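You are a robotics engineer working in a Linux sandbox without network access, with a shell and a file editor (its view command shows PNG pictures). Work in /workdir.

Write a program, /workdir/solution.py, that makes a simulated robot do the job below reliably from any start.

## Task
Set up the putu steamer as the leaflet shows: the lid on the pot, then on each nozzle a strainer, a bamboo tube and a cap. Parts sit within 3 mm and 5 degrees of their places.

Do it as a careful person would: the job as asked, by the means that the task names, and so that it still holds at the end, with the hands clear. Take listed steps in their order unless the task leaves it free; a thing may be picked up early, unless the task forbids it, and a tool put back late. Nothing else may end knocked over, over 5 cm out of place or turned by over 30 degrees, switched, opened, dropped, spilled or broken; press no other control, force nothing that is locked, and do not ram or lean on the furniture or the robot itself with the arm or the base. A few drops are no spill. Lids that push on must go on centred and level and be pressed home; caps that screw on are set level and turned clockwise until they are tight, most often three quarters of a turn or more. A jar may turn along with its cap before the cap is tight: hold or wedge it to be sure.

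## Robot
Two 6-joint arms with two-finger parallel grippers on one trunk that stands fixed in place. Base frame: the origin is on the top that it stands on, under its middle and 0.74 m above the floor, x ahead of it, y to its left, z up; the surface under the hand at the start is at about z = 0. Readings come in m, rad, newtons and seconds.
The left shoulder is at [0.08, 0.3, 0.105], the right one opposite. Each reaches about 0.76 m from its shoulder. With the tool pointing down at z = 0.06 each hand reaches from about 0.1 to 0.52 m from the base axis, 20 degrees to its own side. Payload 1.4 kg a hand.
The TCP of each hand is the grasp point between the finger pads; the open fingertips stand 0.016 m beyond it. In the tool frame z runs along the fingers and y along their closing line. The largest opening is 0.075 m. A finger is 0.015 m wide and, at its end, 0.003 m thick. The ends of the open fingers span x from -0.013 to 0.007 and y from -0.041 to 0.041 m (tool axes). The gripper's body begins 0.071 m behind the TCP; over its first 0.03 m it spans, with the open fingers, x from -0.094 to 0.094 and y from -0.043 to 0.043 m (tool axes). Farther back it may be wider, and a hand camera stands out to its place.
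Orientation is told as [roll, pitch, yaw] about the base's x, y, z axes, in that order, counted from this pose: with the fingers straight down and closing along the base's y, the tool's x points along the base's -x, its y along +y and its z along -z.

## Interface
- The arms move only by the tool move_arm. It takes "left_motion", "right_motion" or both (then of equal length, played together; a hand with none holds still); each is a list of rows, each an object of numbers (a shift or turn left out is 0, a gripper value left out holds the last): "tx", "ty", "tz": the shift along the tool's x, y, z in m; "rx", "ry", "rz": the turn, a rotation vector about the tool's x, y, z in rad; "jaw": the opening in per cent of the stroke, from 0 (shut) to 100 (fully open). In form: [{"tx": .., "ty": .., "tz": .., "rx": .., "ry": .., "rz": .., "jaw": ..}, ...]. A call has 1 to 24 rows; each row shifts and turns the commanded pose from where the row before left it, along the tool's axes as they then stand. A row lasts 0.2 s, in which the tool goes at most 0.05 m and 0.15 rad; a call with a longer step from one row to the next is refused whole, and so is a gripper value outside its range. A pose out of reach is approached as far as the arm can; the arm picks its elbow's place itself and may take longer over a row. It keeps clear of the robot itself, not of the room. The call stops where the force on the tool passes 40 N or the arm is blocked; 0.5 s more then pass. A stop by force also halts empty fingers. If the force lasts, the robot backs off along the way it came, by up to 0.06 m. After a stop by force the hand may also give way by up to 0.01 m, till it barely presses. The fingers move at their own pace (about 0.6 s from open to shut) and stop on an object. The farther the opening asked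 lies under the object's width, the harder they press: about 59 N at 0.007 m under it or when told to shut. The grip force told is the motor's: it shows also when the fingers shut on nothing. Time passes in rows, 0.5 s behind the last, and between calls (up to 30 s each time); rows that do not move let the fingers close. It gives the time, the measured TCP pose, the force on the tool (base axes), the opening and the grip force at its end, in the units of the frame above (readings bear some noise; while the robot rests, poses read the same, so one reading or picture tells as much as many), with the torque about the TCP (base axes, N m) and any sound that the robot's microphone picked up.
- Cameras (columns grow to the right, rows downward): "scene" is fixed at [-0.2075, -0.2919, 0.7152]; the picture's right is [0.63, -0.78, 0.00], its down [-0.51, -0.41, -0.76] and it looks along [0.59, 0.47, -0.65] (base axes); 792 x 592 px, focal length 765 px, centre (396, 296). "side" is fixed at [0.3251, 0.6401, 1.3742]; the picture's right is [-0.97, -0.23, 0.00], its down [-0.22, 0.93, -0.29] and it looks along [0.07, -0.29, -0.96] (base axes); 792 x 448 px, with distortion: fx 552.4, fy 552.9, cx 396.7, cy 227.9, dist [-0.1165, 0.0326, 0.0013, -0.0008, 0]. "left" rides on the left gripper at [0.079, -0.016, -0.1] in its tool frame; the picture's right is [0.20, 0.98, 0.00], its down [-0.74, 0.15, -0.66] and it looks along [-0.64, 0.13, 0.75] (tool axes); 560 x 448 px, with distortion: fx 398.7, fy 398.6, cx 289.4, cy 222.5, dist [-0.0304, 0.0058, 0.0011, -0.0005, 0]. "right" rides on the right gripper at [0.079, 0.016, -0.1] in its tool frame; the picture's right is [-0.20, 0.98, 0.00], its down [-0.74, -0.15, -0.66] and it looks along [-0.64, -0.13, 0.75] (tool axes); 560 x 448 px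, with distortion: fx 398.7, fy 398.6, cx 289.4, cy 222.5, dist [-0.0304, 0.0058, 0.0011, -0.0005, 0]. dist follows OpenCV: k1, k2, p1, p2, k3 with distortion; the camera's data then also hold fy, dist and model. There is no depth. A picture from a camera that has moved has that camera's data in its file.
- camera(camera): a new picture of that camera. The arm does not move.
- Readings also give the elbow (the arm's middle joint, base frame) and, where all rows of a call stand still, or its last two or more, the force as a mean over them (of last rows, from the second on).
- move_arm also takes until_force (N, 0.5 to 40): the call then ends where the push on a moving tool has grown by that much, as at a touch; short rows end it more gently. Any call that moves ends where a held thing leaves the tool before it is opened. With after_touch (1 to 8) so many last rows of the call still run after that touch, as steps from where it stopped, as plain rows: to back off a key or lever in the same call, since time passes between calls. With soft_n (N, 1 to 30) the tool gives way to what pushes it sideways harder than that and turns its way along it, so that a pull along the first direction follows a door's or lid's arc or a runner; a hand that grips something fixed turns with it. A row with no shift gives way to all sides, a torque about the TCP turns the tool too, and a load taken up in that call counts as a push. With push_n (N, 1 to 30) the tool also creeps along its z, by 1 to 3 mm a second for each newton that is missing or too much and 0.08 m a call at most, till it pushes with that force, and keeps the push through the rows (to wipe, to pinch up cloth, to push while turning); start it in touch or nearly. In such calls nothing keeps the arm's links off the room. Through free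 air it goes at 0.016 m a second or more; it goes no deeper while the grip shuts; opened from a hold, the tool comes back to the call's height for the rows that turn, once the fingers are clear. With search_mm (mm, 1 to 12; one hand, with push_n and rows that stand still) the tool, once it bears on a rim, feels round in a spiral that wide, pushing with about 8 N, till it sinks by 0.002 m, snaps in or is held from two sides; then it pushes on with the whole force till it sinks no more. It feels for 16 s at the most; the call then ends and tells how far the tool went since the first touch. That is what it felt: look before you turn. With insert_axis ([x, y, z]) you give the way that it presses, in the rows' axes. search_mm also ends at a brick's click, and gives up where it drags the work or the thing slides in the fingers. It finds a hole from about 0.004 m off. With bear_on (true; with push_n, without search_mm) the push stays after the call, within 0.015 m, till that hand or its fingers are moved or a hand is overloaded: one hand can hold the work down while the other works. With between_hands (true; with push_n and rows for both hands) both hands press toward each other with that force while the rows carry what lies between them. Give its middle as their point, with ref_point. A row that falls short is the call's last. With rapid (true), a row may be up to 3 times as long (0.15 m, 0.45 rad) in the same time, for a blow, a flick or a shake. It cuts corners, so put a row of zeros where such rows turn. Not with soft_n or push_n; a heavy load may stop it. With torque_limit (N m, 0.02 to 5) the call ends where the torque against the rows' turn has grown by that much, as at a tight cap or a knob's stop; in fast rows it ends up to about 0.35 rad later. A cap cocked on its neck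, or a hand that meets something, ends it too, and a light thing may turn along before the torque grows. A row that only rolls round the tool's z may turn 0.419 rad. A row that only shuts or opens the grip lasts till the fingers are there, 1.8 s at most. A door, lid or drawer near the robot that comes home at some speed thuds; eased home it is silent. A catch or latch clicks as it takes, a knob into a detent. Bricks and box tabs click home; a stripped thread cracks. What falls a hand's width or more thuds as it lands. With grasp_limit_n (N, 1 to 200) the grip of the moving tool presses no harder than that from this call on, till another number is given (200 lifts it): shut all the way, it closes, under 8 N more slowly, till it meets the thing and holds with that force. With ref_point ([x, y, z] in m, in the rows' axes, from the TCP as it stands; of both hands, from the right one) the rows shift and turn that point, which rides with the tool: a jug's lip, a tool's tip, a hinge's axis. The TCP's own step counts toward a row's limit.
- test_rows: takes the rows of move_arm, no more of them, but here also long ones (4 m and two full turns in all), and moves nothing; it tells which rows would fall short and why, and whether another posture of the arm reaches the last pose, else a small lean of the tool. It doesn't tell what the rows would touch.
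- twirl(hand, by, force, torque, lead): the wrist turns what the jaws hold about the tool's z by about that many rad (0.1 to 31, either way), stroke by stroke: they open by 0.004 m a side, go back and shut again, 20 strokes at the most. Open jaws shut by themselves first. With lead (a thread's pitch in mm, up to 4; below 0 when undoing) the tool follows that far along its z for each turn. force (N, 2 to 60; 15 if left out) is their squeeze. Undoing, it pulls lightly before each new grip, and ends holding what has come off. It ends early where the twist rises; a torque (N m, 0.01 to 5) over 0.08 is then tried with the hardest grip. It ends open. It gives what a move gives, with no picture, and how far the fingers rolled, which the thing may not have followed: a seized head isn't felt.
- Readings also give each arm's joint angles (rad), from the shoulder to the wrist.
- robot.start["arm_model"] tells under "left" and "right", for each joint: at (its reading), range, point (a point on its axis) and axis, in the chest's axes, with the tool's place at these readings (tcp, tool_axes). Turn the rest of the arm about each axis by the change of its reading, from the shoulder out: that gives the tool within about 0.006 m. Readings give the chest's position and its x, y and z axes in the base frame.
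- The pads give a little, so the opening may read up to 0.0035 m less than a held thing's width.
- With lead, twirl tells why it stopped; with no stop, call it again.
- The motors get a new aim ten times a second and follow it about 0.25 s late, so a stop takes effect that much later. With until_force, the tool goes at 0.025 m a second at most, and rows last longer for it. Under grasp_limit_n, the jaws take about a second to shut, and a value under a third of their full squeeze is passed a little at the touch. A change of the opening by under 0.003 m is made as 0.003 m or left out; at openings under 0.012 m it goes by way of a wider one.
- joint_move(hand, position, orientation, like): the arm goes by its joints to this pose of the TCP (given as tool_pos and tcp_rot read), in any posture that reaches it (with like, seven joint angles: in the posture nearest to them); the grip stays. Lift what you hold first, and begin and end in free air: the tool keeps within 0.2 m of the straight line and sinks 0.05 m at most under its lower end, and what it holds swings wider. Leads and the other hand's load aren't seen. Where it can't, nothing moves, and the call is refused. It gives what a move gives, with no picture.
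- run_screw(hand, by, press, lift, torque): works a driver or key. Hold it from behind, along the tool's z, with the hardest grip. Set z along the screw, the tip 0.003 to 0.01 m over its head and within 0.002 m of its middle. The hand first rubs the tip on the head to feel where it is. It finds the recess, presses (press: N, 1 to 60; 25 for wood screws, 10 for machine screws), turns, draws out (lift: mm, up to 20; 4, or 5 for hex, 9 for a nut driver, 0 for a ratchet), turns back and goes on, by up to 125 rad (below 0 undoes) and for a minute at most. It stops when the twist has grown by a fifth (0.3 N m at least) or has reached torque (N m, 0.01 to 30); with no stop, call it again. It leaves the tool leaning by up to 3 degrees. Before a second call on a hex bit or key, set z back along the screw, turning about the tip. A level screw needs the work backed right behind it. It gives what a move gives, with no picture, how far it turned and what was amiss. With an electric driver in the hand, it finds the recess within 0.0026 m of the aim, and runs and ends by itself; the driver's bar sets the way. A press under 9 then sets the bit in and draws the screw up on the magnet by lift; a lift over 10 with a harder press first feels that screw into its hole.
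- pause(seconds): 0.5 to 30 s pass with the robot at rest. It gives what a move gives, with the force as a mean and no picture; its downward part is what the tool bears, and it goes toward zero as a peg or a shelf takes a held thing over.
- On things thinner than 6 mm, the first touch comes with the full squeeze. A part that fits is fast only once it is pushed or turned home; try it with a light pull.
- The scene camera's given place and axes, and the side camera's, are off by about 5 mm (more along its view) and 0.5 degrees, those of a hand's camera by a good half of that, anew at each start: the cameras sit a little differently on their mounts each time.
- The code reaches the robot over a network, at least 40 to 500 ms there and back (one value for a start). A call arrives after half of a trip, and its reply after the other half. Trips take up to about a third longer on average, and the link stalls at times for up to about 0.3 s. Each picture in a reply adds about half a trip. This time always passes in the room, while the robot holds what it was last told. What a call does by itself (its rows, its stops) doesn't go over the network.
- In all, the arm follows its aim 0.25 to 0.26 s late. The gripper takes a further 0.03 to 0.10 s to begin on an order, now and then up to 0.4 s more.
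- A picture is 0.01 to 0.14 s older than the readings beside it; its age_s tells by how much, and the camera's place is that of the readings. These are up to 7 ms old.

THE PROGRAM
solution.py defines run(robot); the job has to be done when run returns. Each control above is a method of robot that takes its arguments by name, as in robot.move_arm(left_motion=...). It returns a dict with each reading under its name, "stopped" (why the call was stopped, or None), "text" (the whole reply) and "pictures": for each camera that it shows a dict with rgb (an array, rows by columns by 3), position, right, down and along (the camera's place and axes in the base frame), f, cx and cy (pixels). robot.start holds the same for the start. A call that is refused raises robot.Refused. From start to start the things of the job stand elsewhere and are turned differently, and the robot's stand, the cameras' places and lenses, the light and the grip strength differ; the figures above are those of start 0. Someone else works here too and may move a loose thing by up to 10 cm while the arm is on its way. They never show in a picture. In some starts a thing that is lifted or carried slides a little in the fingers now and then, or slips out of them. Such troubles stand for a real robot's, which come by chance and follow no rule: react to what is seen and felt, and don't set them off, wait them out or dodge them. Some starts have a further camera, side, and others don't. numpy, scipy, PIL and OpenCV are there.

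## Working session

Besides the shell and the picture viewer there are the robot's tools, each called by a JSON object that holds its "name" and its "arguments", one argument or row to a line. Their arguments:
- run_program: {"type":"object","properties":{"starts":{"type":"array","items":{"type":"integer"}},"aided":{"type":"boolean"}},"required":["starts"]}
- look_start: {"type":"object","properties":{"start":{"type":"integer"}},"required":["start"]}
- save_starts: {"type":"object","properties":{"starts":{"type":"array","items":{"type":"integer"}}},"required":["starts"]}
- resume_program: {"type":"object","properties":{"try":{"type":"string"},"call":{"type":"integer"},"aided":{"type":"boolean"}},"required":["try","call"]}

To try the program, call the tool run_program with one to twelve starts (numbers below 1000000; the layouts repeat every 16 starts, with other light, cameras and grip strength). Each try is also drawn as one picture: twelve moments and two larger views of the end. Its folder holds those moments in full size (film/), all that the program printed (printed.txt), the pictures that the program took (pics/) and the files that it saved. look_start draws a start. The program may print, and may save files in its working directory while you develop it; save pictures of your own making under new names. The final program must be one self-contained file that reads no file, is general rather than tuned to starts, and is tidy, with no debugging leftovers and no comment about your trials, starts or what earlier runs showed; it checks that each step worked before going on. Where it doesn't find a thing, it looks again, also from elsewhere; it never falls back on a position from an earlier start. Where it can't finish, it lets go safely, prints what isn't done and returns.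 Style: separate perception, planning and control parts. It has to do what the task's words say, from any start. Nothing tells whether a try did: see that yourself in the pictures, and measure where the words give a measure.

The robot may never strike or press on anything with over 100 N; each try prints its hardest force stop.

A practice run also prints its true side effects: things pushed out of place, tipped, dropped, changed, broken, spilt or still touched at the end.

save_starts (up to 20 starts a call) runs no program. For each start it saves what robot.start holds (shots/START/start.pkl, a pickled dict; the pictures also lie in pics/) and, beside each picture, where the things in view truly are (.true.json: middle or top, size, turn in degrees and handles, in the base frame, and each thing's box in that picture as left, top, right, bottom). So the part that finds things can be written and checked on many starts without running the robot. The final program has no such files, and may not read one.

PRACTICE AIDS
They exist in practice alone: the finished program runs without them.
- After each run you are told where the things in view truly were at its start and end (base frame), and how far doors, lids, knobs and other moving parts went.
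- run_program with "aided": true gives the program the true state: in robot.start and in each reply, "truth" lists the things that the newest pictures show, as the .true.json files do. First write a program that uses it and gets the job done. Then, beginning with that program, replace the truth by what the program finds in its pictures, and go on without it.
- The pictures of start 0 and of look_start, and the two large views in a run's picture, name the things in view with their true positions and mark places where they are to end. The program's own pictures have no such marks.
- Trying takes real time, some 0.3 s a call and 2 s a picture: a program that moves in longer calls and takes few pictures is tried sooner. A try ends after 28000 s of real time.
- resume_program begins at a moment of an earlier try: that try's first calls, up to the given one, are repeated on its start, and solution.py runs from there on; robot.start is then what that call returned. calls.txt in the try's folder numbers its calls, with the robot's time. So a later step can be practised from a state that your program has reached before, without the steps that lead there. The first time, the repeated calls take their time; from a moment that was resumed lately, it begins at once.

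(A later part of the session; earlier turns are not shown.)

```bash
cd /workdir/dev; cat src/i_hand.py
```

```text
# ======================================================================================================
# Control
# ======================================================================================================

class Hand:
    """Moves one arm and its gripper. The joints are soft, so the arm is told to go beyond where it is to be."""

    COMPLIANCE = np.array([0.013, 0.013, 0.013, 0.09, 0.09, 0.09])
    ROW_SHIFT, ROW_TURN, ROWS = 0.045, 0.135, 21

    def __init__(self, robot, world, arm):
        self.robot, self.arm, self.planner = robot, arm, Planner(world, arm)
        self.told = None
        self.trim = np.zeros(6)
        self.handle = None

    def grips(self):
        """Whether the fingers are as far apart as the handle is wide that they were closed on."""
        return abs(self.arm.opening + 1.5 * MM - self.handle.width) < 3.5 * MM

    def call(self, control, **arguments):
        """Makes a call that moves this arm. Returns why it stopped early, if it did."""
        arm = self.arm
        try:
            reply = getattr(self.robot, control)(**arguments)
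        except self.robot.Refused as refusal:
            raise Trouble(f"the {arm.side} arm refused a move: {refusal}") from refusal
        arm.note(read_pose(reply, arm.side))
        arm.opening = reply[arm.side + "_finger_gap"]
        if reply["stopped"]:
            self.told = None
        return reply["stopped"]

    def order(self, joints):
        """What to tell the joints so that they come to these readings."""
        model = self.arm.model
        return joints + self.trim + self.COMPLIANCE * (model.torques(joints, 0) - model.torques(joints, self.arm.load))

    def anchor(self):
        """Tells the arm its pose outright, so that later rows start from a known command."""
        self.trim = np.zeros(6)
        model = self.arm.model
        told = np.clip(self.order(self.arm.joints), model.LOW + 0.01, model.HIGH - 0.01)
        tool = model.tool(told)
        angles = Rotation.from_matrix(tool[:3, :3] @ TOOL_DOWN).as_euler("xyz")
        self.call("joint_move", hand=self.arm.side, position=tool[:3, 3].tolist(), orientation=angles.tolist(),
                  like=np.insert(told, 2, 0).tolist())
        self.told = told

    def play(self, postures, pace=1.0, opening=None, **options):
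        """Moves evenly through some postures, starting and ending gently. Returns why it stopped early, if it did."""
        model = self.arm.model
        if np.isnan(postures).any() or model.leeway(np.array(postures)[-1]) < -0.05:
            raise Trouble(f"a pose is out of the {self.arm.side} arm's reach")
        known = self.told is not None
        corners = np.vstack([self.told if known else self.order(self.arm.joints), self.order(np.array(postures))])
        path = np.vstack([np.linspace(a, b, 12, endpoint=False) for a, b in zip(corners, corners[1:])] + [corners[-1]])
        tools = model.tool(path)
        sizes = np.linalg.norm(step_between(tools[:-1], tools[1:]).reshape(-1, 2, 3), axis=-1)
        length = np.r_[0, np.cumsum((sizes / [self.ROW_TURN, self.ROW_SHIFT]).max(axis=1) + 1e-9)]
        calls = int(length[-1] / pace * np.pi / 2 / (self.ROWS - 2)) + 1
        count = int(length[-1] / pace * np.pi / 2 / calls) + 2
        for call in range(calls):
            marks = (call + (1 - np.cos(np.linspace(0, np.pi, count + 1))) / 2) / calls * length[-1]
            told = np.array([np.interp(marks, length, angles) for angles in path.T]).T
            tools = model.tool(told)
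            rows = [dict(zip(("rx", "ry", "rz", "tx", "ty", "tz"), step.tolist()))
                    for step in step_between(tools[:-1], tools[1:])]
            if opening is not None:
                rows[0]["jaw"] = 100 * opening / FULL_OPENING
            self.told = told[-1] if known else None
            stopped = self.call("move_arm", **{self.arm.side + "_motion": rows + [{}] * 2}, **options)
            if stopped:
                return stopped
        return None

    def move(self, postures, pace=1.0, **options):
        stopped = self.play(postures, pace, **options)
        if stopped:
            raise Trouble(stopped)
        if self.arm.load and not self.grips():
            raise Trouble(f"the {self.arm.side} hand has lost what it held")

    def travel(self, goal, opening=None):
        """Goes to a posture by a clear way."""
        if np.isnan(goal).any():
            raise Trouble(f"a pose is out of the {self.arm.side} arm's reach")
        if self.told is None:
            self.anchor()
        if opening is not None and opening < self.arm.opening:
            self.set_opening(opening)
        postures, roomy = self.planner.route(goal, max(self.arm.opening, opening or 0))
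        self.trim = np.zeros(6)
        self.move(postures[1:], 0.3 if not roomy else 0.5 if self.arm.load else 0.9, opening=opening)

    def straight(self, tool):
        """Postures along the straight way to a pose of the tool."""
        return self.arm.solve(blend(self.arm.tool(), tool, [0.25, 0.5, 0.75, 1]))

    def settle(self, tool, tolerance=0.8 * MM):
        """Goes to a pose that is close by, and makes up for what the joints' friction leaves."""
        goal = self.arm.solve(tool)
        self.move(self.straight(tool), 0.3)
        for _ in range(4):
            miss = tool[:3, 3] - self.arm.tool()[:3, 3]
            if np.linalg.norm(miss * [1, 1, 0.6]) < tolerance:
                break
            self.trim = self.trim + 0.7 * np.clip(goal - self.arm.joints, -0.03, 0.03)
            self.move([goal], 0.3)

    def wiggle(self, tool, reach):
        """Circles level about a pose, outwards and back, so that a part on a rim finds its way in."""
        shares = np.linspace(0, 1, 25)[1:]
        radii = reach * np.minimum(1, 4 * np.minimum(shares, 1 - shares))
        offsets = radii[:, None] * carry(standing([0, 0, 0], 4 * np.pi * shares), [1, 0, 0])
        self.move(self.arm.solve(shifted(tool, offsets)), 0.12)

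    def set_opening(self, opening, **options):
        rows = [{"jaw": 100 * opening / FULL_OPENING}]
        self.call("move_arm", **{self.arm.side + "_motion": rows}, **options)
```

```bash
cd /workdir/dev; cat src/a_head.py src/b_parts.py src/c_arm.py
```

```text
"""Sets up a putu steamer: the lid on the pot, then a strainer, a tube and a cap on each nozzle.

Parts of this file: geometry, models of the parts and the arm, perception, planning, control, the job.
Lengths are in metres, angles in radians; a pose is a 4 x 4 matrix.
"""
import collections
import contextlib
import functools
import itertools

import cv2
import numpy as np
from scipy.sparse.csgraph import dijkstra
from scipy.spatial import ConvexHull
from scipy.spatial.distance import cdist
from scipy.spatial.transform import Rotation

MM = 0.001
DEG = np.pi / 180


# ======================================================================================================
# Geometry
# ======================================================================================================

def skew(v):
    """Cross-product matrices of one or many vectors."""
    v = np.asarray(v, float)
    m = np.zeros(v.shape + (3,))
    m[..., 2, 1], m[..., 0, 2], m[..., 1, 0] = v[..., 0], v[..., 1], v[..., 2]
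    return m - np.swapaxes(m, -1, -2)


def turn(vector):
    """Rotation matrices of one or many rotation vectors."""
    k = skew(vector)
    angle = np.linalg.norm(vector, axis=-1)[..., None, None] + 1e-12
    return np.eye(3) + np.sin(angle) / angle * k + (1 - np.cos(angle)) / angle ** 2 * (k @ k)


def turn_about(axis, angle):
    """Rotation matrices about a coordinate axis (0, 1 or 2) for one or many angles."""
    return turn(np.asarray(angle, float)[..., None] * np.eye(3)[axis])


def pose(position=(0, 0, 0), rotation=np.eye(3)):
    position, rotation = np.asarray(position, float), np.asarray(rotation, float)
    result = np.zeros(np.broadcast_shapes(position.shape[:-1], rotation.shape[:-2]) + (4, 4))
    result[..., :3, :3], result[..., :3, 3], result[..., 3, 3] = rotation, position, 1
    return result


def inverse(frame):
    return np.linalg.inv(frame)


def carry(frame, points):
    """Points given in one or many frames, in the frames' parent."""
    origin = frame[..., :3, 3] if np.ndim(points) == 1 else frame[..., None, :3, 3]
    return np.asarray(points, float) @ np.swapaxes(frame[..., :3, :3], -1, -2) + origin


def nudge(step):
    """The poses of one or many steps [turn, shift]."""
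    return pose(step[..., 3:], turn(step[..., :3]))


def step_between(first, second):
    """The step [turn, shift] that leads from one pose to another, in the axes of the first."""
    change = inverse(first) @ second
    return np.concatenate([Rotation.from_matrix(change[..., :3, :3]).as_rotvec(), change[..., :3, 3]], axis=-1)


def blend(first, second, shares):
    """Poses at these shares of the straight way from one pose to another."""
    return first @ nudge(np.asarray(shares, float)[..., None] * step_between(first, second))


def shifted(frame, offset):
    """A pose moved along its parent's axes."""
    return pose(offset) @ frame


def raised(frame, height):
    return shifted(frame, np.asarray(height, float)[..., None] * [0, 0, 1])


def standing(position, yaw=0.0):
    return pose(position, turn_about(2, yaw))


def yaw_of(frame):
    return np.arctan2(frame[1, 0] - frame[0, 1], frame[0, 0] + frame[1, 1])


def lean_of(frame):
    return np.arccos(np.clip(frame[..., 2, 2], -1, 1))


def bearing(vector):
    return np.arctan2(vector[..., 1], vector[..., 0])


def unit(vector):
    return vector / (np.linalg.norm(vector, axis=-1, keepdims=True) + 1e-12)


def angle_between(first, second):
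    return np.arccos(np.clip(unit(first) @ unit(second), -1, 1))


def aligning(first, second):
    """The shortest rotation that takes one direction to another."""
    return turn(unit(np.cross(first, second)) * angle_between(first, second))


def wrapped(angle):
    return (angle + np.pi) % (2 * np.pi) - np.pi


def circle(radius, count, start=0.0):
    angles = start + np.arange(count) * 2 * np.pi / count
    return np.c_[radius * np.cos(angles), radius * np.sin(angles), np.zeros(count)]


def flat_distance(first, second):
    return float(np.hypot(first[0] - second[0], first[1] - second[1]))


# ======================================================================================================
# Models of the parts
# ======================================================================================================

class Solid:
    """The convex hull of some corners."""

    def __init__(self, corners):
        self.planes = np.unique(ConvexHull(corners).equations.round(7), axis=0)

    def distance(self, points):
        """A lower bound of the points' distances; negative inside."""
        return (points @ self.planes[:, :3].T + self.planes[:, 3]).max(axis=-1)

    def hides(self, points, eye, margin=0.0):
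        """Which points lie behind the solid, grown by a margin, for an eye at this place."""
        outside = points @ self.planes[:, :3].T + self.planes[:, 3] - margin
        rate = (eye - points) @ self.planes[:, :3].T
        crossing = -outside / np.where(np.abs(rate) < 1e-12, 1e-12, rate)
        return np.where(rate < 0, crossing, 0).max(axis=1, initial=0) < np.where(rate < 0, 1, crossing).min(axis=1)


class Beads:
    """Spheres, as rows of x, y, z and radius."""

    def __init__(self, spheres):
        self.centres, self.radii = spheres[:, :3], spheres[:, 3]

    def distance(self, points):
        return (cdist(points.reshape(-1, 3), self.centres) - self.radii).min(axis=1).reshape(points.shape[:-1])

    def hides(self, points, eye, margin=0.0):
        ray, centres = points - eye, self.centres - eye
        length = np.linalg.norm(ray, axis=1, keepdims=True)
        along = ray / length @ centres.T
        nearest = np.clip(along, 0, length)
        return ((centres ** 2).sum(axis=1) + nearest * (nearest - 2 * along) < (self.radii + margin) ** 2).any(axis=1)


class Wire:
    """Straight edges, each given by its two ends in mm."""

    spots = np.zeros((0, 3))

    def __init__(self, edges):
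        self.edges = MM * np.array(edges, float)
        self.middle = self.edges.mean(axis=(0, 1))

    def outline(self, eye, spacing):
        points, tangents = [], []
        for first, last in self.edges:
            count = int(np.clip(np.linalg.norm(last - first) / spacing, 2, 40))
            points.append(first + (np.arange(count)[:, None] + 0.5) / count * (last - first))
            tangents.append(np.tile(unit(last - first), (count, 1)))
        return np.vstack(points), np.vstack(tangents)


class Handle:
    """A place to hold a part, in mm: the height that the fingers' ends reach, the part's width there, and how
    far the part may rise above them."""

    def __init__(self, height, width, rise):
        self.height, self.width, self.rise = MM * np.array([height, width, rise], float)


class Part:
    """A kind of part, made of round bodies with upright axes; its origin is the middle of its foot.

    Measures are given in mm and degrees.
    bodies: (x, y, profile) with the profile's (radius, height) from the bottom up;
    rings: (x, y, radius, height) of the circles that show as edges;
    patch: the lower and upper height of the widest stretch that shows the part's colour;
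    spots: the middles of small dark holes;
    support: the least share of the outline that a picture has to bear out;
    handle, waist: where it is held when it stands, and when it has fallen over;
    falls: the leans, each with an outline of its own, at which it stays when it has fallen over;
    hooks: (x, y, radius, height) of the rims at which a fingertip can move it along.
    """

    def __init__(self, name, count, colour, bodies, rings, patch, spots=(), support=0.45, mass=0.0, handle=None,
                 waist=None, falls=(), hooks=()):
        self.name, self.count, self.colour, self.support, self.mass = name, count, colour, support, mass
        self.handle, self.waist, self.falls = handle, waist, DEG * np.array(falls, float)
        self.cones = MM * np.array([(x, y, *low, *high) for x, y, profile in bodies
                                    for low, high in zip(profile, profile[1:]) if high[1] > low[1]], float)
        self.rings = MM * np.array(rings, float)
        self.patch = MM * np.array(patch, float)
        self.spots = MM * np.array(spots, float).reshape(-1, 3)
        self.hooks = MM * np.array(hooks, float).reshape(-1, 4)
        self.radius = self.cones[:, [2, 4]].max()
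        self.height = self.cones[:, 5].max()
        self.middle = np.array([0, 0, self.height / 2])
        self.round = not self.cones[:, :2].any()
        self.overturn = pose(2 * self.middle, turn_about(0, np.pi))

    def depth(self, frame):
        """How far the lowest point lies below the middle, at one or many poses."""
        radii, heights = self.cones[:, 2:].reshape(-1, 2).T
        lean = lean_of(frame)[..., None]
        return (radii * np.sin(lean) - (heights - self.middle[2]) * np.cos(lean)).max(axis=-1)

    def resting(self, place, rotation):
        """The poses in which the part, turned in these ways, rests on these places."""
        centred = pose(rotation=rotation) @ pose(-self.middle)
        return shifted(raised(centred, self.depth(centred)), place)

    def outline(self, eye, spacing):
        """Points and tangents of the edges that an eye at this place (in the part's frame) sees."""
        points, tangents = [], []
        for x, y, radius, height in self.rings:
            around = circle(1.0, 2 * int(np.clip(np.pi * radius / spacing, 5, 70)))
            points.append([x, y, height] + radius * around)
            tangents.append(around @ skew([0, 0, -1]))
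        for x, y, low_radius, low, high_radius, high in self.cones:
            slope = (high_radius - low_radius) / (high - low)
            reach = (low_radius + slope * (eye[2] - low)) / max(np.hypot(eye[0] - x, eye[1] - y), 1e-6)
            count = min(int((high - low) / spacing), 20)
            if abs(reach) >= 1 or count == 0:
                continue
            for side in (1, -1):
                out = circle(1.0, 1, np.arctan2(eye[1] - y, eye[0] - x) + side * np.arccos(reach))[0]
                along = slope * out + [0, 0, 1]
                rise = (np.arange(count) + 0.5) / count * (high - low)
                points.append([x, y, low] + low_radius * out + rise[:, None] * along)
                tangents.append(np.tile(unit(along), (count, 1)))
        points, tangents = np.vstack(points), np.vstack(tangents)
        seen = ~self.hides(points, eye, -0.2 * MM)
        return points[seen], tangents[seen]

    def hides(self, points, eye, margin=0.0):
        """Which points lie behind the part, grown by a margin, for an eye at this place."""
        x, y, low_radius, low, high_radius, high = self.cones.T
        ray = eye - points
        rise = np.where(np.abs(ray[:, 2:]) < 1e-9, 1e-9, ray[:, 2:])
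        ends = (low - max(margin, 0) - points[:, 2:]) / rise, (high + margin - points[:, 2:]) / rise
        first, last = np.clip(np.minimum(*ends), 0, 1), np.clip(np.maximum(*ends), 0, 1)
        slope = (high_radius - low_radius) / (high - low)
        radius, growth = low_radius + margin + slope * (points[:, 2:] - low), slope * rise
        dx, dy = points[:, :1] - x, points[:, 1:2] - y
        a = ray[:, :1] ** 2 + ray[:, 1:2] ** 2 - growth ** 2
        b = dx * ray[:, :1] + dy * ray[:, 1:2] - radius * growth
        c = dx ** 2 + dy ** 2 - radius ** 2
        nearest = np.clip(-b / np.maximum(a, 1e-12), first, last)
        inside = np.minimum.reduce([(a * s + 2 * b) * s + c for s in (first, nearest, last)]) < 0
        return (inside & (last > first)).any(axis=1)

    def distance(self, points):
        """A lower bound of the points' distances; negative inside."""
        x, y, low_radius, low, high_radius, high = self.cones.T
        slope = (high_radius - low_radius) / (high - low)
        out, height = np.hypot(points[..., :1] - x, points[..., 1:2] - y), points[..., 2:]
        beside = np.maximum(out - np.maximum(low_radius, high_radius), 0)
        beyond = np.maximum(low - height, height - high)
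        flank = (out - low_radius - slope * (height - low)) / np.hypot(1, slope)
        return np.maximum(flank, np.where(beyond > 0, np.hypot(beside, beyond), beyond)).min(axis=-1)

    def beads(self):
        """Spheres that cover the part where it may meet something."""
        size = min(self.radius, self.height) / 2
        levels = np.linspace(size, self.height - size, int(self.height / size) - 1)
        ring = circle(self.radius - size, int(2.5 * self.radius / size) + 3)
        return np.array([(x, y, level, 1.15 * size) for x, y, _ in ring for level in levels])


NOZZLES = circle(62.0, 3)[:, :2]
POT = Part("pot", 1, "grey", bodies=[(0, 0, [(100, 0), (100, 75)])], rings=[(0, 0, 100, 75), (0, 0, 98, 75)],
           patch=(75, 75), support=0.55)
LID = Part("lid", 1, "grey",
           bodies=[(0, 0, [(97, 0), (97, 8), (104, 8), (104, 11)]),
                   (0, 0, [(7.9, 11), (11.9, 19.5), (11.9, 34), (9, 37)])]
           + [(x, y, [(17.4, 11), (17.4, 21), (15.4, 23), (4.9, 23), (4.9, 29), (3, 31.2)]) for x, y in NOZZLES],
           rings=[(0, 0, 104, 11), (0, 0, 104, 8), (0, 0, 7.9, 11), (0, 0, 9, 37)]
           + [(x, y, *ring) for x, y in NOZZLES for ring in ((17.4, 21), (15.4, 23), (2.3, 31.25))],
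           patch=(10, 11), mass=0.45, handle=Handle(15, 24, 22), hooks=[(x, y, 4.9, 30) for x, y in NOZZLES])
STRAINER = Part("strainer", 3, "brass", bodies=[(0, 0, [(16, 0), (16, 11.5), (14.5, 13)])],
                rings=[(0, 0, 16, 0), (0, 0, 6.9, 0), (0, 0, 16, 11.5)], patch=(8, 13),
                spots=np.vstack([circle(0, 1), circle(5.5, 6), circle(11, 12)]) + [0, 0, 13.1], mass=0.06,
                handle=Handle(2.5, 32, 10.5), waist=Handle(6, 32, 26), falls=(90,), hooks=[(0, 0, 16, 12)])
TUBE = Part("tube", 3, "bamboo", bodies=[(0, 0, [(23, 0), (23, 80)])],
            rings=[(0, 0, 19.3, 0), (0, 0, 23, 0), (0, 0, 23.2, 39), (0, 0, 23.2, 41), (0, 0, 23, 80), (0, 0, 19.3, 80)],
            patch=(0, 80), mass=0.04, handle=Handle(46, 46, 34), waist=Handle(40, 46, 34), falls=(90,),
            hooks=[(0, 0, 23, 16)])
CAP = Part("cap", 3, "wood",
           bodies=[(0, 0, [(15.5, 0), (17.5, 2.5), (17.5, 8), (23.5, 8), (23.5, 12), (6, 16), (8, 20), (8, 28), (6, 30)])],
           rings=[(0, 0, 15.5, 0), (0, 0, 23.5, 8), (0, 0, 23.5, 12), (0, 0, 8, 28), (0, 0, 6, 30)],
           patch=(8, 12), mass=0.02, handle=Handle(18.5, 16, 11.5), waist=Handle(10, 47, 32), falls=(134, 180),
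           hooks=[(0, 0, 23.5, 12)])
PARTS = (LID, POT, TUBE, CAP, STRAINER)

LEAFLET_FACE = np.array([(-210, -96, 3), (210, -96, 3), (210, 51, 263), (-210, 51, 263)])
LEAFLET_EDGES = Wire(np.stack([LEAFLET_FACE, np.roll(LEAFLET_FACE, 1, axis=0)], axis=1))
LEAFLET = Solid(MM * np.vstack([LEAFLET_FACE, [(-210, 97, 0), (210, 97, 0)]]))


# ======================================================================================================
# Model of the arms
# ======================================================================================================

FULL_OPENING = 0.075
TOOL_DOWN = np.diag([-1.0, 1.0, -1.0])


def tool_rotation(heading, tilt):
    """The tool leaning from straight down towards a heading, with its closing line level."""
    return turn_about(2, heading) @ turn_about(1, -np.asarray(tilt, float)) @ TOOL_DOWN


def beads(first, last, count):
    """Spheres (x, y, z, radius) in a row from one to another, given in mm."""
    return MM * np.linspace(first, last, count)


FINGER_BEADS = np.vstack([  # x, outwards from the pad, z, radius
    beads((5.5, 1.5, 14.5, 1.5), (-11.5, 1.5, 14.5, 1.5), 3),
    beads((5, 2.5, 6, 2.5), (-14, 2.5, 6, 2.5), 3),
    beads((4, 3.5, -4, 3.5), (-17, 3.5, -4, 3.5), 3),
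    beads((2, 5, -15, 5), (-22, 5, -15, 5), 3),
    beads((0, 8, -27, 7.5), (-32, 8, -27, 7.5), 3),
    beads((-2, 11, -40, 10), (-50, 11, -40, 10), 4),
    beads((-5, 14, -55, 13), (-73, 14, -55, 13), 4)])
FINGER_CORNERS = MM * np.array([(7, 0, 16), (7, 3, 16), (-11, 0, 16), (-11, 3, 16), (7, 2, -60), (7, 23, -50),
                                (7, 24, -62), (-66, 2, -60), (-66, 24, -60)])
FINGER_EDGES = np.array([  # the outline of the open left hand's fingers for its own camera, in mm
    [(8.9, -39.5, 8.3), (9.8, -43.0, -14.8)], [(10.0, -44.6, -19.8), (11.4, -55.5, -48.8)],
    [(-12.1, -36.7, 4.6), (-48.4, -38.3, -46.6)], [(8.8, -36.8, 11.1), (8.8, -38.8, 11.1)],
    [(5.7, -36.3, 11.2), (-7.3, -36.8, 10.8)], [(5.9, 41.7, 8.9), (6.5, 45.2, -14.1)],
    [(6.6, 47.7, -19.1), (7.1, 59.0, -48.0)], [(-14.9, 37.6, 5.2), (-44.0, 37.5, -35.8)],
    [(5.8, 39.1, 15.9), (5.7, 41.1, 16.0)]])
PALM = Solid(MM * np.array(list(itertools.product((-94, 10), (-60, 60), (-66, -90)))))
MOTOR_BEADS = np.vstack([beads((x, -32, -77, 18), (x, 32, -77, 18), 3) for x in (-8, -44, -79)]
                        + [beads((-44, 0, -110, 36), (-44, 0, -166, 36), 3)])
STAND_BEADS = np.vstack([beads((0, 0, 15, 55), (0, 0, 60, 50), 2), beads((-10, 0, 100, 30), (-153, 5, 540, 30), 13),
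                         beads((-155, 5, 590, 35), (-158, 5, 680, 45), 3),
                         beads((-112, -20, 655, 62), (-112, 60, 655, 62), 2)]
                        + [beads((x, y - 85, -12, 24), (x, y + 85, -12, 24), 7) for x in (45, 75) for y in (300, -300)])


class ArmModel:
    """Kinematics and outline of one arm. Joint angles are the six that move, from the shoulder on."""

    LOW = np.array([-2.583, -1.536, 0.035, -1.536, 0.035, -2.059])
    HIGH = np.array([3.019, 2.059, 3.054, 1.536, 3.107, 2.059])
    STRAIGHT = np.array([0, 0, 0, 0, np.pi / 2, 0])
    UPPER_ARM, FOREARM, ELBOW_BEND = 0.264, np.hypot(0.06, 0.245), np.arctan2(0.06, 0.245)
    PIVOTS = np.array([(0, 0, 0), (0.02, 0, 0), (0.02, 0, 0.264), (-0.04, 0, 0.509), (-0.04, 0, 0.583),
                       (-0.04, 0, 0.583)])
    WRIST_TO_TOOL = np.array([0.044, 0, 0.1663])
    MASSES = (0, 1.3, 0.9, 0.45, 0.35, 0.55)
    CENTRES = ((0, 0, 0), (0.02, 0, 0.13), (-0.03, 0, 0.385), (-0.04, 0, 0.56), (-0.04, 0, 0.59), (-0.035, 0, 0.66))

    def __init__(self, side):
        self.side, self.sign = side, 1 if side == "left" else -1
        self.origin = np.array([0.06, 0.3 * self.sign, 0.105])
        self.axes = np.array([(0, 0, -self.sign), (0, 1, 0), (0, 1, 0), (0, 1, 0), (-self.sign, 0, 0),
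                              (0, 0, -self.sign)], float)
        camera = (87, -16 * self.sign, -110)
        self.hand_beads = np.vstack([MOTOR_BEADS, beads((0, -5 * self.sign, -110, 7), (*camera, 7), 5)[:-1],
                                     beads((*camera, 14), (*camera, 14), 1)])
        self.link_beads = [beads((0, 0, -85, 42), (15, 0, 0, 45), 3),
                           beads((20, 0, 55, 36), (20, 0, 210, 36), 4),
                           np.vstack([beads((20, 0, 264, 50), (-35, 0, 310, 46), 2),
                                      beads((-40, 0, 365, 33), (-40, 0, 465, 33), 3)]),
                           beads((-40, 0, 509, 42), (-100, 0, 580, 42), 3)]

    def links(self, joints):
        """How each of the six links has moved from where it is in the straight, upright arm."""
        turns = turn((np.asarray(joints) - self.STRAIGHT)[..., None] * self.axes)
        moves = pose(self.PIVOTS - np.einsum("...jab,jb->...ja", turns, self.PIVOTS), turns)
        frames = [pose(self.origin)]
        for joint in range(6):
            frames.append(frames[-1] @ moves[..., joint, :, :])
        return frames[1:]

    def tool(self, joints):
        return self.links(joints)[5] @ pose(self.PIVOTS[5] + self.WRIST_TO_TOOL)

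    def solve(self, tool):
        """Joint angles for one or many tool poses, with the elbow up; NaN where out of reach."""
        wrist = carry(tool, -self.WRIST_TO_TOOL) - self.origin
        swing = np.arctan2(wrist[..., 1], wrist[..., 0])
        local = turn_about(2, -swing) @ tool[..., :3, :3]
        yaw = np.arcsin(np.clip(local[..., 1, 2], -1, 1))
        pitch = np.arctan2(local[..., 0, 2], local[..., 2, 2]) % (2 * np.pi)
        out = np.hypot(wrist[..., 0], wrist[..., 1]) - 0.02 - 0.074 * np.sin(pitch)
        up = wrist[..., 2] - 0.074 * np.cos(pitch)
        cosine = (out ** 2 + up ** 2 - self.UPPER_ARM ** 2 - self.FOREARM ** 2) / (2 * self.UPPER_ARM * self.FOREARM)
        bend = np.arccos(np.where(np.abs(cosine) <= 1, cosine, np.nan))
        shoulder = np.arctan2(out, up) - np.arctan2(self.FOREARM * np.sin(bend),
                                                    self.UPPER_ARM + self.FOREARM * np.cos(bend))
        elbow = bend + self.ELBOW_BEND
        rest = turn_about(0, yaw) @ turn_about(1, -pitch) @ local
        return np.stack([-self.sign * swing, shoulder, elbow, pitch - shoulder - elbow, np.pi / 2 + self.sign * yaw,
                         -self.sign * np.arctan2(rest[..., 1, 0], rest[..., 0, 0])], axis=-1)

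    def leeway(self, joints):
        """How far the joints are from their stops and from postures in which the arm steers badly."""
        low = np.maximum(self.LOW, [-2.3, -0.9, self.ELBOW_BEND + 0.1, -9, 0.4, -9])
        high = np.minimum(self.HIGH, [2.3, 9, 2.95, 9, np.pi - 0.4, 9])
        wrist = carry(self.links(joints)[4], self.PIVOTS[4]) - self.origin
        swing = -self.sign * joints[..., 0]
        out = wrist[..., 0] * np.cos(swing) + wrist[..., 1] * np.sin(swing)
        return np.nan_to_num(np.minimum(np.minimum(joints - low, high - joints).min(axis=-1), 5 * (out - 0.08)), nan=-1)

    def torques(self, joints, load):
        """The joints' torques from the arm's weight and a mass at the tool."""
        frames = self.links(joints)
        mass, moment, torques = load, load * carry(frames[5], self.PIVOTS[5] + self.WRIST_TO_TOOL), []
        for joint in range(5, -1, -1):
            frame = frames[joint]
            mass, moment = mass + self.MASSES[joint], moment + self.MASSES[joint] * carry(frame, self.CENTRES[joint])
            twist = np.cross(moment - mass * carry(frame, self.PIVOTS[joint]), [0, 0, -9.81])
            torques.insert(0, (twist * (frame[..., :3, :3] @ self.axes[joint])).sum(axis=-1))
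        return np.stack(torques, axis=-1)

    def finger_beads(self, opening):
        return np.vstack([(FINGER_BEADS + [0, opening / 2, 0, 0]) * [1, side, 1, 1] for side in (1, -1)])

    def fingers(self, opening):
        return [Solid((FINGER_CORNERS + [0, opening / 2, 0]) * [1, side, 1]) for side in (1, -1)]

    def outline(self, joints, opening):
        """Spheres that cover the fingers, the rest of the hand and the links: centres and radii."""
        frames = self.links(joints)
        groups = [(self.tool(joints), np.vstack([self.finger_beads(opening), self.hand_beads]))]
        groups += list(zip(frames, self.link_beads))
        return (np.concatenate([carry(frame, spheres[:, :3]) for frame, spheres in groups], axis=-2),
                np.concatenate([spheres[:, 3] for _, spheres in groups]))
```

```bash
cd /workdir/dev; cat src/d_track.py src/f_world.py
```

```text
# ======================================================================================================
# Perception: pictures, and fitting a model to one
# ======================================================================================================

def reported_pose(data):
    return pose(data["position"], Rotation.from_matrix(np.c_[data["right"], data["down"], data["along"]]).as_matrix())


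class Picture:
    """One camera picture, with the camera's lens and its pose as reported."""

    def __init__(self, data):
        self.rgb = np.asarray(data["rgb"], np.float32)
        self.height, self.width = self.rgb.shape[:2]
        self.reported = reported_pose(data)
        self.focal = np.array([data["f"], data.get("fy") or data["f"]], float)
        self.centre = np.array([data["cx"], data["cy"]], float)
        self.distortion = np.zeros(5) if data.get("dist") is None else np.asarray(data["dist"], float)
        self.smooth = cv2.GaussianBlur(self.rgb, (0, 0), 0.8)
        self.slopes = colour_slopes(self.smooth)
        self.grain = max(float(np.percentile(np.sqrt(self.slopes[..., 2]), 35)), 0.4)
        self.directions = cv2.GaussianBlur(edge_directions(self.slopes, 5 * self.grain), (0, 0), 1.0)

    def project(self, points):
        """Pixels of points in the camera's frame; points that are far out of view get negative ones."""
        depth = np.maximum(points[..., 2], 1e-3)
        x, y = points[..., 0] / depth, points[..., 1] / depth
        k1, k2, p1, p2, k3 = self.distortion
        r2 = np.minimum(x * x + y * y, 2.0)
        gain = 1 + r2 * (k1 + r2 * (k2 + r2 * k3))
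        bent = np.stack([x * gain + 2 * p1 * x * y + p2 * (r2 + 2 * x * x),
                         y * gain + 2 * p2 * x * y + p1 * (r2 + 2 * y * y)], axis=-1)
        return np.where(r2[..., None] < 2.0, bent * self.focal + self.centre, -1000.0)

    def contains(self, pixels, border=2):
        return ((pixels >= border) & (pixels < [self.width - 1 - border, self.height - 1 - border])).all(axis=-1)

    def flow(self, frame, points):
        """How the pixels of a part's points change with a step of the part: points by 2 by 6."""
        seen = carry(frame, points)
        pixels = self.project(seen)
        lens = np.stack([self.project(seen + 1e-5 * axis) - pixels for axis in np.eye(3)], axis=-1) / 1e-5
        motion = np.concatenate([-skew(points), np.broadcast_to(np.eye(3), (len(points), 3, 3))], axis=2)
        return pixels, lens @ frame[:3, :3] @ motion


def sample(image, pixels):
    """An image's values at a two-dimensional array of pixels."""
    pixels = np.asarray(pixels, np.float32)
    return cv2.remap(image, pixels[..., 0], pixels[..., 1], cv2.INTER_LINEAR, borderMode=cv2.BORDER_CONSTANT)


def colour_slopes(image):
    """Per pixel, the squared colour gradient: its two double-angle parts and its size."""
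    gx, gy = (cv2.Sobel(image, cv2.CV_32F, *order, scale=1 / 8) for order in ((1, 0), (0, 1)))
    xx, yy, xy = (gx * gx).sum(axis=2), (gy * gy).sum(axis=2), (gx * gy).sum(axis=2)
    return np.dstack([xx - yy, 2 * xy, xx + yy])


def edge_directions(slopes, level):
    """Double-angle vectors across the edges, of length 1 where an edge is well above the level."""
    return slopes[..., :2] / (slopes[..., 2:] + np.float32(level ** 2))


def doubled(normals):
    return np.stack([normals[..., 0] ** 2 - normals[..., 1] ** 2, 2 * normals[..., 0] * normals[..., 1]], axis=-1)


class Fit:
    """A model's pose in a camera's frame, what the picture tells of it, and how well it bears it out."""

    def __init__(self, frame, information=np.zeros((6, 6)), support=0.0, count=0, spots=0):
        self.frame, self.information = frame, information
        self.support, self.count, self.spots = support, count, spots

    @property
    def merit(self):
        return self.support * self.count / (self.count + 30) + 0.02 * self.spots


class Tracker:
    """Fits a model's outline to the edges in one picture. `hidden` tells which points in the camera's
    frame other things cover."""

    def __init__(self, picture, model, hidden):
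        self.picture, self.model, self.hidden = picture, model, hidden

    def outline(self, frame, spacing):
        """The pixels of the outline's points in view, their normals, and their flow with a step of the model."""
        distance = np.linalg.norm(carry(frame, self.model.middle))
        points, tangents = self.model.outline(inverse(frame)[:3, 3], spacing * distance / self.picture.focal[0])
        pixels, flow = self.picture.flow(frame, points)
        along = unit(np.einsum("nij,nj->ni", flow[:, :, 3:], tangents))
        seen = self.picture.contains(pixels) & ~self.hidden(carry(frame, points))
        return pixels[seen], np.c_[along[:, 1], -along[:, 0]][seen], flow[seen]

    def guesses(self, expected, doubt):
        """Poses that span the ways in which the outline may be deformed, and how far it may have slid."""
        _, normals, flow = self.outline(expected, 6)
        if len(normals) < 8:
            return [], 0
        root = np.linalg.cholesky(doubt)
        motion = np.einsum("ni,nij->nj", normals, flow) @ root
        slide = np.linalg.lstsq(normals, motion, rcond=0.05)[0]
        _, sizes, modes = np.linalg.svd((motion - normals @ slide) / np.sqrt(len(normals)), full_matrices=False)
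        for pitch in (1.5, 2, 3, 4, 6, 9, 15, 30):
            counts = np.rint(2.2 * sizes / pitch).astype(int)
            if np.prod(2 * counts + 1) <= 100:
                break
        grid = np.array(list(itertools.product(*[np.arange(-n, n + 1) * 2.2 / max(n, 1) for n in counts])))
        grid = grid[np.linalg.norm(grid, axis=1) < 3.2]
        return expected @ nudge(grid @ modes @ root.T), np.clip(3 * np.linalg.norm(slide, 2), 3, 60)

    def search(self, guesses, reach, keep=2):
        """The best few of the guesses, each slid across the picture by up to `reach` pixels."""
        reach = int(reach)
        field = np.pad(self.picture.directions, ((reach, reach), (reach, reach), (0, 0)))
        size = 2 * reach + 1
        found = []
        for frame in guesses:
            pixels, normals, _ = self.outline(frame, 6)
            if len(pixels) < 8:
                continue
            total = np.zeros((size, size), np.float32)
            for (u, v), direction in zip(np.rint(pixels).astype(int), doubled(normals).astype(np.float32)):
                total += field[v:v + size, u:u + size] @ direction
            row, column = np.unravel_index(total.argmax(), total.shape)
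            middle = carry(frame, self.model.middle)
            slid = middle + np.r_[(np.array([column, row]) - reach) / self.picture.focal * middle[2], 0]
            found.append((total.max() / (len(pixels) + 15), pose(rotation=aligning(middle, slid)) @ frame))
        return [frame for _, frame in sorted(found, key=lambda entry: -entry[0])[:keep]]

    def edges(self, pixels, normals, width):
        """Along each normal, the offsets and strengths (0 to 1) of the edges that run with the outline."""
        offsets = np.arange(-width, width + 0.1, 0.5)
        slopes = sample(self.picture.slopes, pixels[:, None] + offsets[:, None] * normals[:, None])
        size = np.sqrt(np.maximum(np.einsum("nsk,nk->ns", slopes[..., :2], doubled(normals)), 0))
        before, here, after = size[:, :-2], size[:, 1:-1], size[:, 2:]
        peak = (here >= before) & (here > after)
        places = offsets[1:-1] + 0.25 * (before - after) / np.minimum(before - 2 * here + after, -1e-6)
        return np.where(peak, places, 0), peak * here ** 3 / (here ** 3 + (3.5 * self.picture.grain) ** 3)

    def refine(self, frame, expected, doubt, spots=None, rounds=((6, 2.0), (4, 1.2), (3, 0.7))):
        """Pulls the outline onto the edges; `doubt` is the covariance of a step from the expected pose."""
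        prior = np.linalg.inv(doubt)
        for width, blur in rounds:
            pixels, normals, flow = self.outline(frame, 3)
            if len(pixels) < 12:
                return Fit(frame)
            motion = np.einsum("ni,nij->nj", normals, flow)
            places, strengths = self.edges(pixels, normals, width)
            held_matrix, held_pull = prior, -prior @ step_between(expected, frame)
            if spots is not None:
                centres, flow = self.picture.flow(frame, spots[0])
                flow, miss = flow.reshape(-1, 6) / 0.3, (spots[1] - centres).ravel() / 0.3
                blind = across(flow[:, 2])
                held_matrix, held_pull = held_matrix + flow.T @ blind @ flow, held_pull + flow.T @ blind @ miss
            step = np.zeros(6)
            for spread in blur * np.array([1.4, 1.2, 1, 0.9, 0.8, 0.7]):
                likely = strengths * np.exp(-0.5 * ((places - (motion @ step)[:, None]) / spread) ** 2)
                share = likely / (likely.sum(axis=1, keepdims=True) + 0.15)
                weight = (strengths * share).sum(axis=1) / (spread + 0.3) ** 2
                target = (share * places).sum(axis=1) / (share.sum(axis=1) + 1e-9)
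                matrix = motion.T @ (weight[:, None] * motion) + held_matrix
                step = np.linalg.solve(matrix, motion.T @ (weight * target) + held_pull)
            frame = frame @ nudge(step)
        close = np.abs(places - (motion @ step)[:, None]) < 0.9
        support = float((strengths * close).max(axis=1).mean())
        return Fit(frame, matrix - prior, support, len(pixels), 0 if spots is None else len(spots[0]))

    def match_spots(self, frame):
        """The model slid onto its pattern of dark holes: the pose and the pairs of points and pixels, or None."""
        picture, spots = self.picture, self.model.spots
        middle = carry(frame, spots[0])
        radius = self.model.radius * picture.focal[0] / middle[2]
        centre = picture.project(middle)
        if radius < 20 or not picture.contains(centre) or inverse(frame)[2, 3] < spots[0, 2]:
            return None
        blobs = dark_blobs(picture.rgb[..., 0], centre, 1.3 * radius, 0.035 * radius)
        if len(blobs) < 9:
            return None
        best = (0, None)
        shifts = blobs[np.linalg.norm(blobs - centre, axis=1) < 0.3 * radius] - centre
        for yaw, shift in itertools.product(np.arange(0, 60, 4) * DEG, shifts):
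            turned = frame @ standing([0, 0, 0], yaw)
            gaps = cdist(picture.project(carry(turned, spots)) + shift, blobs)
            score = np.exp(-0.5 * (gaps.min(axis=1) / (0.045 * radius)) ** 2).sum()
            if score > best[0]:
                best = (score, turned, gaps.argmin(axis=1), gaps.min(axis=1) < 0.09 * radius)
        if best[0] < 7:
            return None
        _, turned, partner, good = best
        damping = np.diag(1 / np.square([0.1, 0.1, 1, 0.02, 0.02, 0.02]))
        for limit in (0.06 * radius, 0.035 * radius, 0.7):
            pixels, flow = picture.flow(turned, spots[good])
            flow = flow.reshape(-1, 6)
            miss = (blobs[partner[good]] - pixels).ravel()
            turned = turned @ nudge(np.linalg.solve(flow.T @ flow + 0.1 * damping, flow.T @ miss))
            gaps = cdist(picture.project(carry(turned, spots)), blobs)
            partner, good = gaps.argmin(axis=1), gaps.min(axis=1) < limit
            if good.sum() < 10:
                return None
        back = standing([0, 0, 0], step_between(frame, turned)[2])
        return turned @ inverse(back), (carry(back, spots[good]), blobs[partner[good]])

    def fit(self, expected, doubt):
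        """The best fit near an expected pose; `doubt` is the covariance of a step from that pose."""
        best = Fit(expected)
        loose = 9 * doubt + np.diag(np.square([2 * DEG] * 3 + [2 * MM] * 3))
        for frame in self.search(*self.guesses(expected, doubt)):
            fit = self.refine(frame, expected, loose)
            matched = self.match_spots(fit.frame) if len(self.model.spots) else None
            if matched:
                fit = self.refine(matched[0], expected, loose, matched[1], rounds=((3, 1.0), (3, 0.7)))
            if fit.merit > best.merit:
                best = fit
        return best


def across(direction):
    """The matrix that takes a direction's share out of vectors."""
    return np.eye(len(direction)) - np.outer(unit(direction), unit(direction))


def dark_blobs(channel, centre, reach, size):
    """The middles of small dark blobs around a pixel."""
    left, top = np.maximum(np.rint(centre - reach).astype(int), 0)
    patch = np.log(channel[top:int(centre[1] + reach) + 1, left:int(centre[0] + reach) + 1] + 10)
    smooth = cv2.GaussianBlur(patch, (0, 0), max(0.7 * size, 0.7))
    kernel = cv2.getStructuringElement(cv2.MORPH_ELLIPSE, (2 * int(2.5 * size) + 3,) * 2)
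    depth = cv2.morphologyEx(smooth, cv2.MORPH_BLACKHAT, kernel)
    peaks = (depth >= cv2.dilate(depth, np.ones((5, 5), np.uint8))) & (depth > 0.07)
    half = int(1.8 * size + 1.5)
    across, down = np.meshgrid(*[np.arange(-half, half + 1)] * 2)
    blobs = []
    for row, column in np.argwhere(peaks[half:-half, half:-half]) + half:
        window = depth[row - half:row + half + 1, column - half:column + half + 1] - 0.45 * depth[row, column]
        labels = cv2.connectedComponents((window > 0).astype(np.uint8), connectivity=4)[1]
        weight = window * (labels == labels[half, half])
        blobs.append([left + column + (weight * across).sum() / weight.sum(),
                      top + row + (weight * down).sum() / weight.sum()])
    return np.array(blobs).reshape(-1, 2)


# ======================================================================================================
# Perception: what is known of the arms, the cameras and the things
# ======================================================================================================

def spreads(tilt, yaw, flat, height):
    """The spread of a step [turn, shift], from degrees and mm."""
    return np.array([tilt * DEG, tilt * DEG, yaw * DEG, flat * MM, flat * MM, height * MM])


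class Belief:
    """A Kalman filter over small corrections, which are handed out in blocks."""

    def __init__(self):
        self.mean, self.covariance = np.zeros(0), np.zeros((0, 0))

    def add(self, spread):
        block = slice(len(self.mean), len(self.mean) + len(spread))
        self.mean, self.covariance = np.pad(self.mean, (0, len(spread))), np.pad(self.covariance, (0, len(spread)))
        self.fade(block, 0, spread)
        return block

    def fade(self, block, keep, spread):
        """Keeps a share of a block's values and adds new doubt to them."""
        keep = np.broadcast_to(keep, len(spread))
        self.mean[block] *= keep
        self.covariance[block] *= keep[:, None]
        self.covariance[:, block] *= keep
        self.covariance[block, block] += np.diag(np.square(spread))

    def linear(self, function, state):
        values = function(state + 1e-6 * np.eye(len(state) + 1, len(state), -1))
        return values[0], (values[1:] - values[0]).T / 1e-6

    def predict(self, frame_of):
        """A pose that depends on the state, and the covariance of a step from it."""
        frame = frame_of(self.mean)
        slope = self.linear(lambda states: step_between(frame, frame_of(states)), self.mean)[1]
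        return frame, slope @ self.covariance @ slope.T + 1e-12 * np.eye(6)

    def observe(self, miss_of, information, gate=np.inf):
        """Takes in that a function of the state is zero, unless that is too unlikely. Tells whether it did."""
        sizes, directions = np.linalg.eigh(information)
        root = np.sqrt(np.maximum(sizes, 0))[:, None] * directions.T
        state = self.mean
        for _ in range(2):
            miss, slope = (root @ value for value in self.linear(miss_of, state))
            miss = miss + slope @ (self.mean - state)
            weight = np.linalg.inv(slope @ self.covariance @ slope.T + np.eye(len(miss)))
            gain = self.covariance @ slope.T @ weight
            state = self.mean - gain @ miss
        self.surprise = miss @ weight @ miss
        if self.surprise > gate:
            return False
        self.mean = state
        self.covariance = self.covariance - gain @ slope @ self.covariance
        self.covariance = (self.covariance + self.covariance.T) / 2
        return True


class Arm:
    """One arm's readings, and how its true posture differs from them: by offsets of the joints, their
    sag under load, their play, the footing of the arm and the seat of its camera."""

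    PLAY = DEG * np.array([0.15, 0.07, 0.07, 0.1, 0.12, 0.15])
    SAG = DEG * np.array([0, 0.15, 0.2, 0.4, 0.4, 0.4])

    def __init__(self, side, belief, start):
        self.side, self.belief, self.model = side, belief, ArmModel(side)
        self.offsets = belief.add(np.full(6, 2 * DEG))
        self.sag = belief.add(self.SAG + 1e-6)
        self.play = belief.add(self.PLAY)
        self.footing = belief.add(spreads(0.4, 0.4, 2.5, 2))
        self.seat = belief.add(spreads(0.35, 0.35, 3.2, 3.2))
        self.fingers_seen = False
        self.load = 0.0
        self.opening = start[side + "_finger_gap"]
        self.joints = self.model.solve(read_pose(start, side))
        self.mount = inverse(read_pose(start, side)) @ reported_pose(start["pictures"][side])

    def note(self, reading):
        """Takes in a new reading of the tool's pose."""
        joints = self.model.solve(reading)
        if np.isnan(joints).any():
            return
        moved = np.abs(joints - self.joints)
        keep = np.exp(-moved / 0.02 - moved.sum() / 0.3)
        self.belief.fade(self.play, keep, self.PLAY * np.sqrt(1 - keep ** 2))
        self.belief.fade(self.offsets, 1, 0.03 * DEG * np.sqrt(moved))
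        self.joints = joints

    def errors(self, joints, state):
        sag = (self.SAG + state[..., self.sag]) * self.model.torques(joints, self.load)
        return state[..., self.offsets] + state[..., self.play] + sag

    def root(self, state):
        foot = self.model.origin * [1, 1, 0]
        return pose(foot) @ nudge(state[..., self.footing]) @ pose(-foot)

    def tool(self, joints=None, state=None):
        """The tool's true pose at these readings of the joints, or at the last ones."""
        joints = self.joints if joints is None else joints
        state = self.belief.mean if state is None else state
        return self.root(state) @ self.model.tool(joints + self.errors(joints, state))

    def frame(self, state=None):
        return self.tool(state=state)

    def lens(self, state=None):
        """The camera's pose in the tool's frame."""
        return self.mount @ nudge((self.belief.mean if state is None else state)[..., self.seat])

    def solve(self, tool):
        """The readings of the joints at which the tool truly has one or many poses."""
        state = self.belief.mean
        joints = true = self.model.solve(inverse(self.root(state)) @ tool)
        for _ in range(2):
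            joints = true - self.errors(joints, state)
        return joints

    def outline(self, joints, opening):
        state = self.belief.mean
        centres, radii = self.model.outline(joints + self.errors(joints, state), opening)
        return carry(self.root(state), centres), radii

    def beads(self):
        return Beads(np.column_stack(self.outline(self.joints, self.opening)))


def read_pose(reply, side):
    return pose(reply[side + "_tool_pos"], Rotation.from_euler("xyz", reply[side + "_tcp_rot"]).as_matrix() @ TOOL_DOWN)


class Thing:
    """One part: its pose in the room, or in the frame of the arm or the thing that carries it."""

    def __init__(self, part, belief, frame, spread, block=None):
        self.part, self.belief = part, belief
        self.block = block or belief.add(spread)
        self.confirmed = False
        self.misses = 0
        self.seat = None
        self.put(frame, spread)

    def put(self, frame, spread, carrier=None):
        """Starts afresh from a pose in the room; the spread counts about the part's middle, in level axes."""
        level = pose(carry(frame, self.part.middle))
        self.anchor = inverse(carrier.frame()) @ level if carrier else level
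        self.attitude, self.carrier = inverse(level) @ frame, carrier
        self.belief.fade(self.block, 0, spread)

    def local(self, state=None):
        return self.anchor @ nudge((self.belief.mean if state is None else state)[..., self.block]) @ self.attitude

    def frame(self, state=None):
        return self.carrier.frame(state) @ self.local(state) if self.carrier else self.local(state)

    @property
    def position(self):
        """The place under the part's middle on which it rests."""
        frame = self.frame()
        return carry(frame, self.part.middle) - [0, 0, self.part.depth(frame)]

    @property
    def fallen(self):
        return self.part.waist is not None and lean_of(self.frame()) > 35 * DEG

    @property
    def handle(self):
        return self.part.waist if self.fallen else self.part.handle

    @contextlib.contextmanager
    def imagined(self, frame):
        """Lets a loose thing have another pose for a while."""
        anchor = self.anchor
        self.anchor = frame @ inverse(self.local()) @ anchor
        try:
            yield
        finally:
            self.anchor = anchor

    def loosen(self, tilt, yaw, flat, height):
        """Allows for a move by about so many degrees and mm."""
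        spins = self.part.round and not self.fallen
        self.belief.fade(self.block, 1, spreads(tilt, 0 if spins else yaw, flat, height))

    def level(self, height):
        """Takes in that the thing stands upright at a height on what carries it."""
        def miss(states):
            local = self.local(states)
            return local[..., 2, [0, 1, 3]] - [0, 0, height]

        self.belief.observe(miss, np.diag(1 / np.square([0.15 * DEG, 0.15 * DEG, 0.3 * MM])))


class World:
    """The arms, the fixed cameras, the parts that have been found and the leaflet."""

    def __init__(self, start):
        self.belief = Belief()
        self.arms = {side: Arm(side, self.belief, start) for side in ("left", "right")}
        self.fixed = {name: (reported_pose(data), self.belief.add(spreads(0.7, 0.7, 7, 14)))
                      for name, data in start["pictures"].items() if name not in self.arms}
        self.scratch = self.belief.add(np.zeros(6))
        self.things = []
        self.footprints = [arm.model.origin for arm in self.arms.values()]
        self.leaflet = None

    def camera(self, name, state=None):
        state = self.belief.mean if state is None else state
        if name in self.arms:
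            return self.arms[name].tool(state=state) @ self.arms[name].lens(state)
        reported, block = self.fixed[name]
        return reported @ nudge(state[..., block])

    def bears(self, thing):
        """Whether anything sits on or over a thing."""
        return any(other.seat and thing in other.seat.near for other in self.things)

    def held(self, arm):
        return next((thing for thing in self.things if thing.carrier is arm), None)

    def of(self, part):
        return [thing for thing in self.things if thing.part is part]

    def loose(self, part):
        return [thing for thing in self.of(part) if not thing.carrier]

    def forget(self, thing):
        """Drops a thing, and all that it carries."""
        self.things = [other for other in self.things if other is not thing]
        for other in [other for other in self.things if other.carrier is thing]:
            self.forget(other)

    def bodies(self, without=()):
        """The things and the leaflet, as pairs of a shape and its pose."""
        pairs = [(thing.part, thing.frame()) for thing in self.things if thing not in without]
        return pairs + ([] if self.leaflet is None or LEAFLET in without else [(LEAFLET, self.leaflet)])
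```

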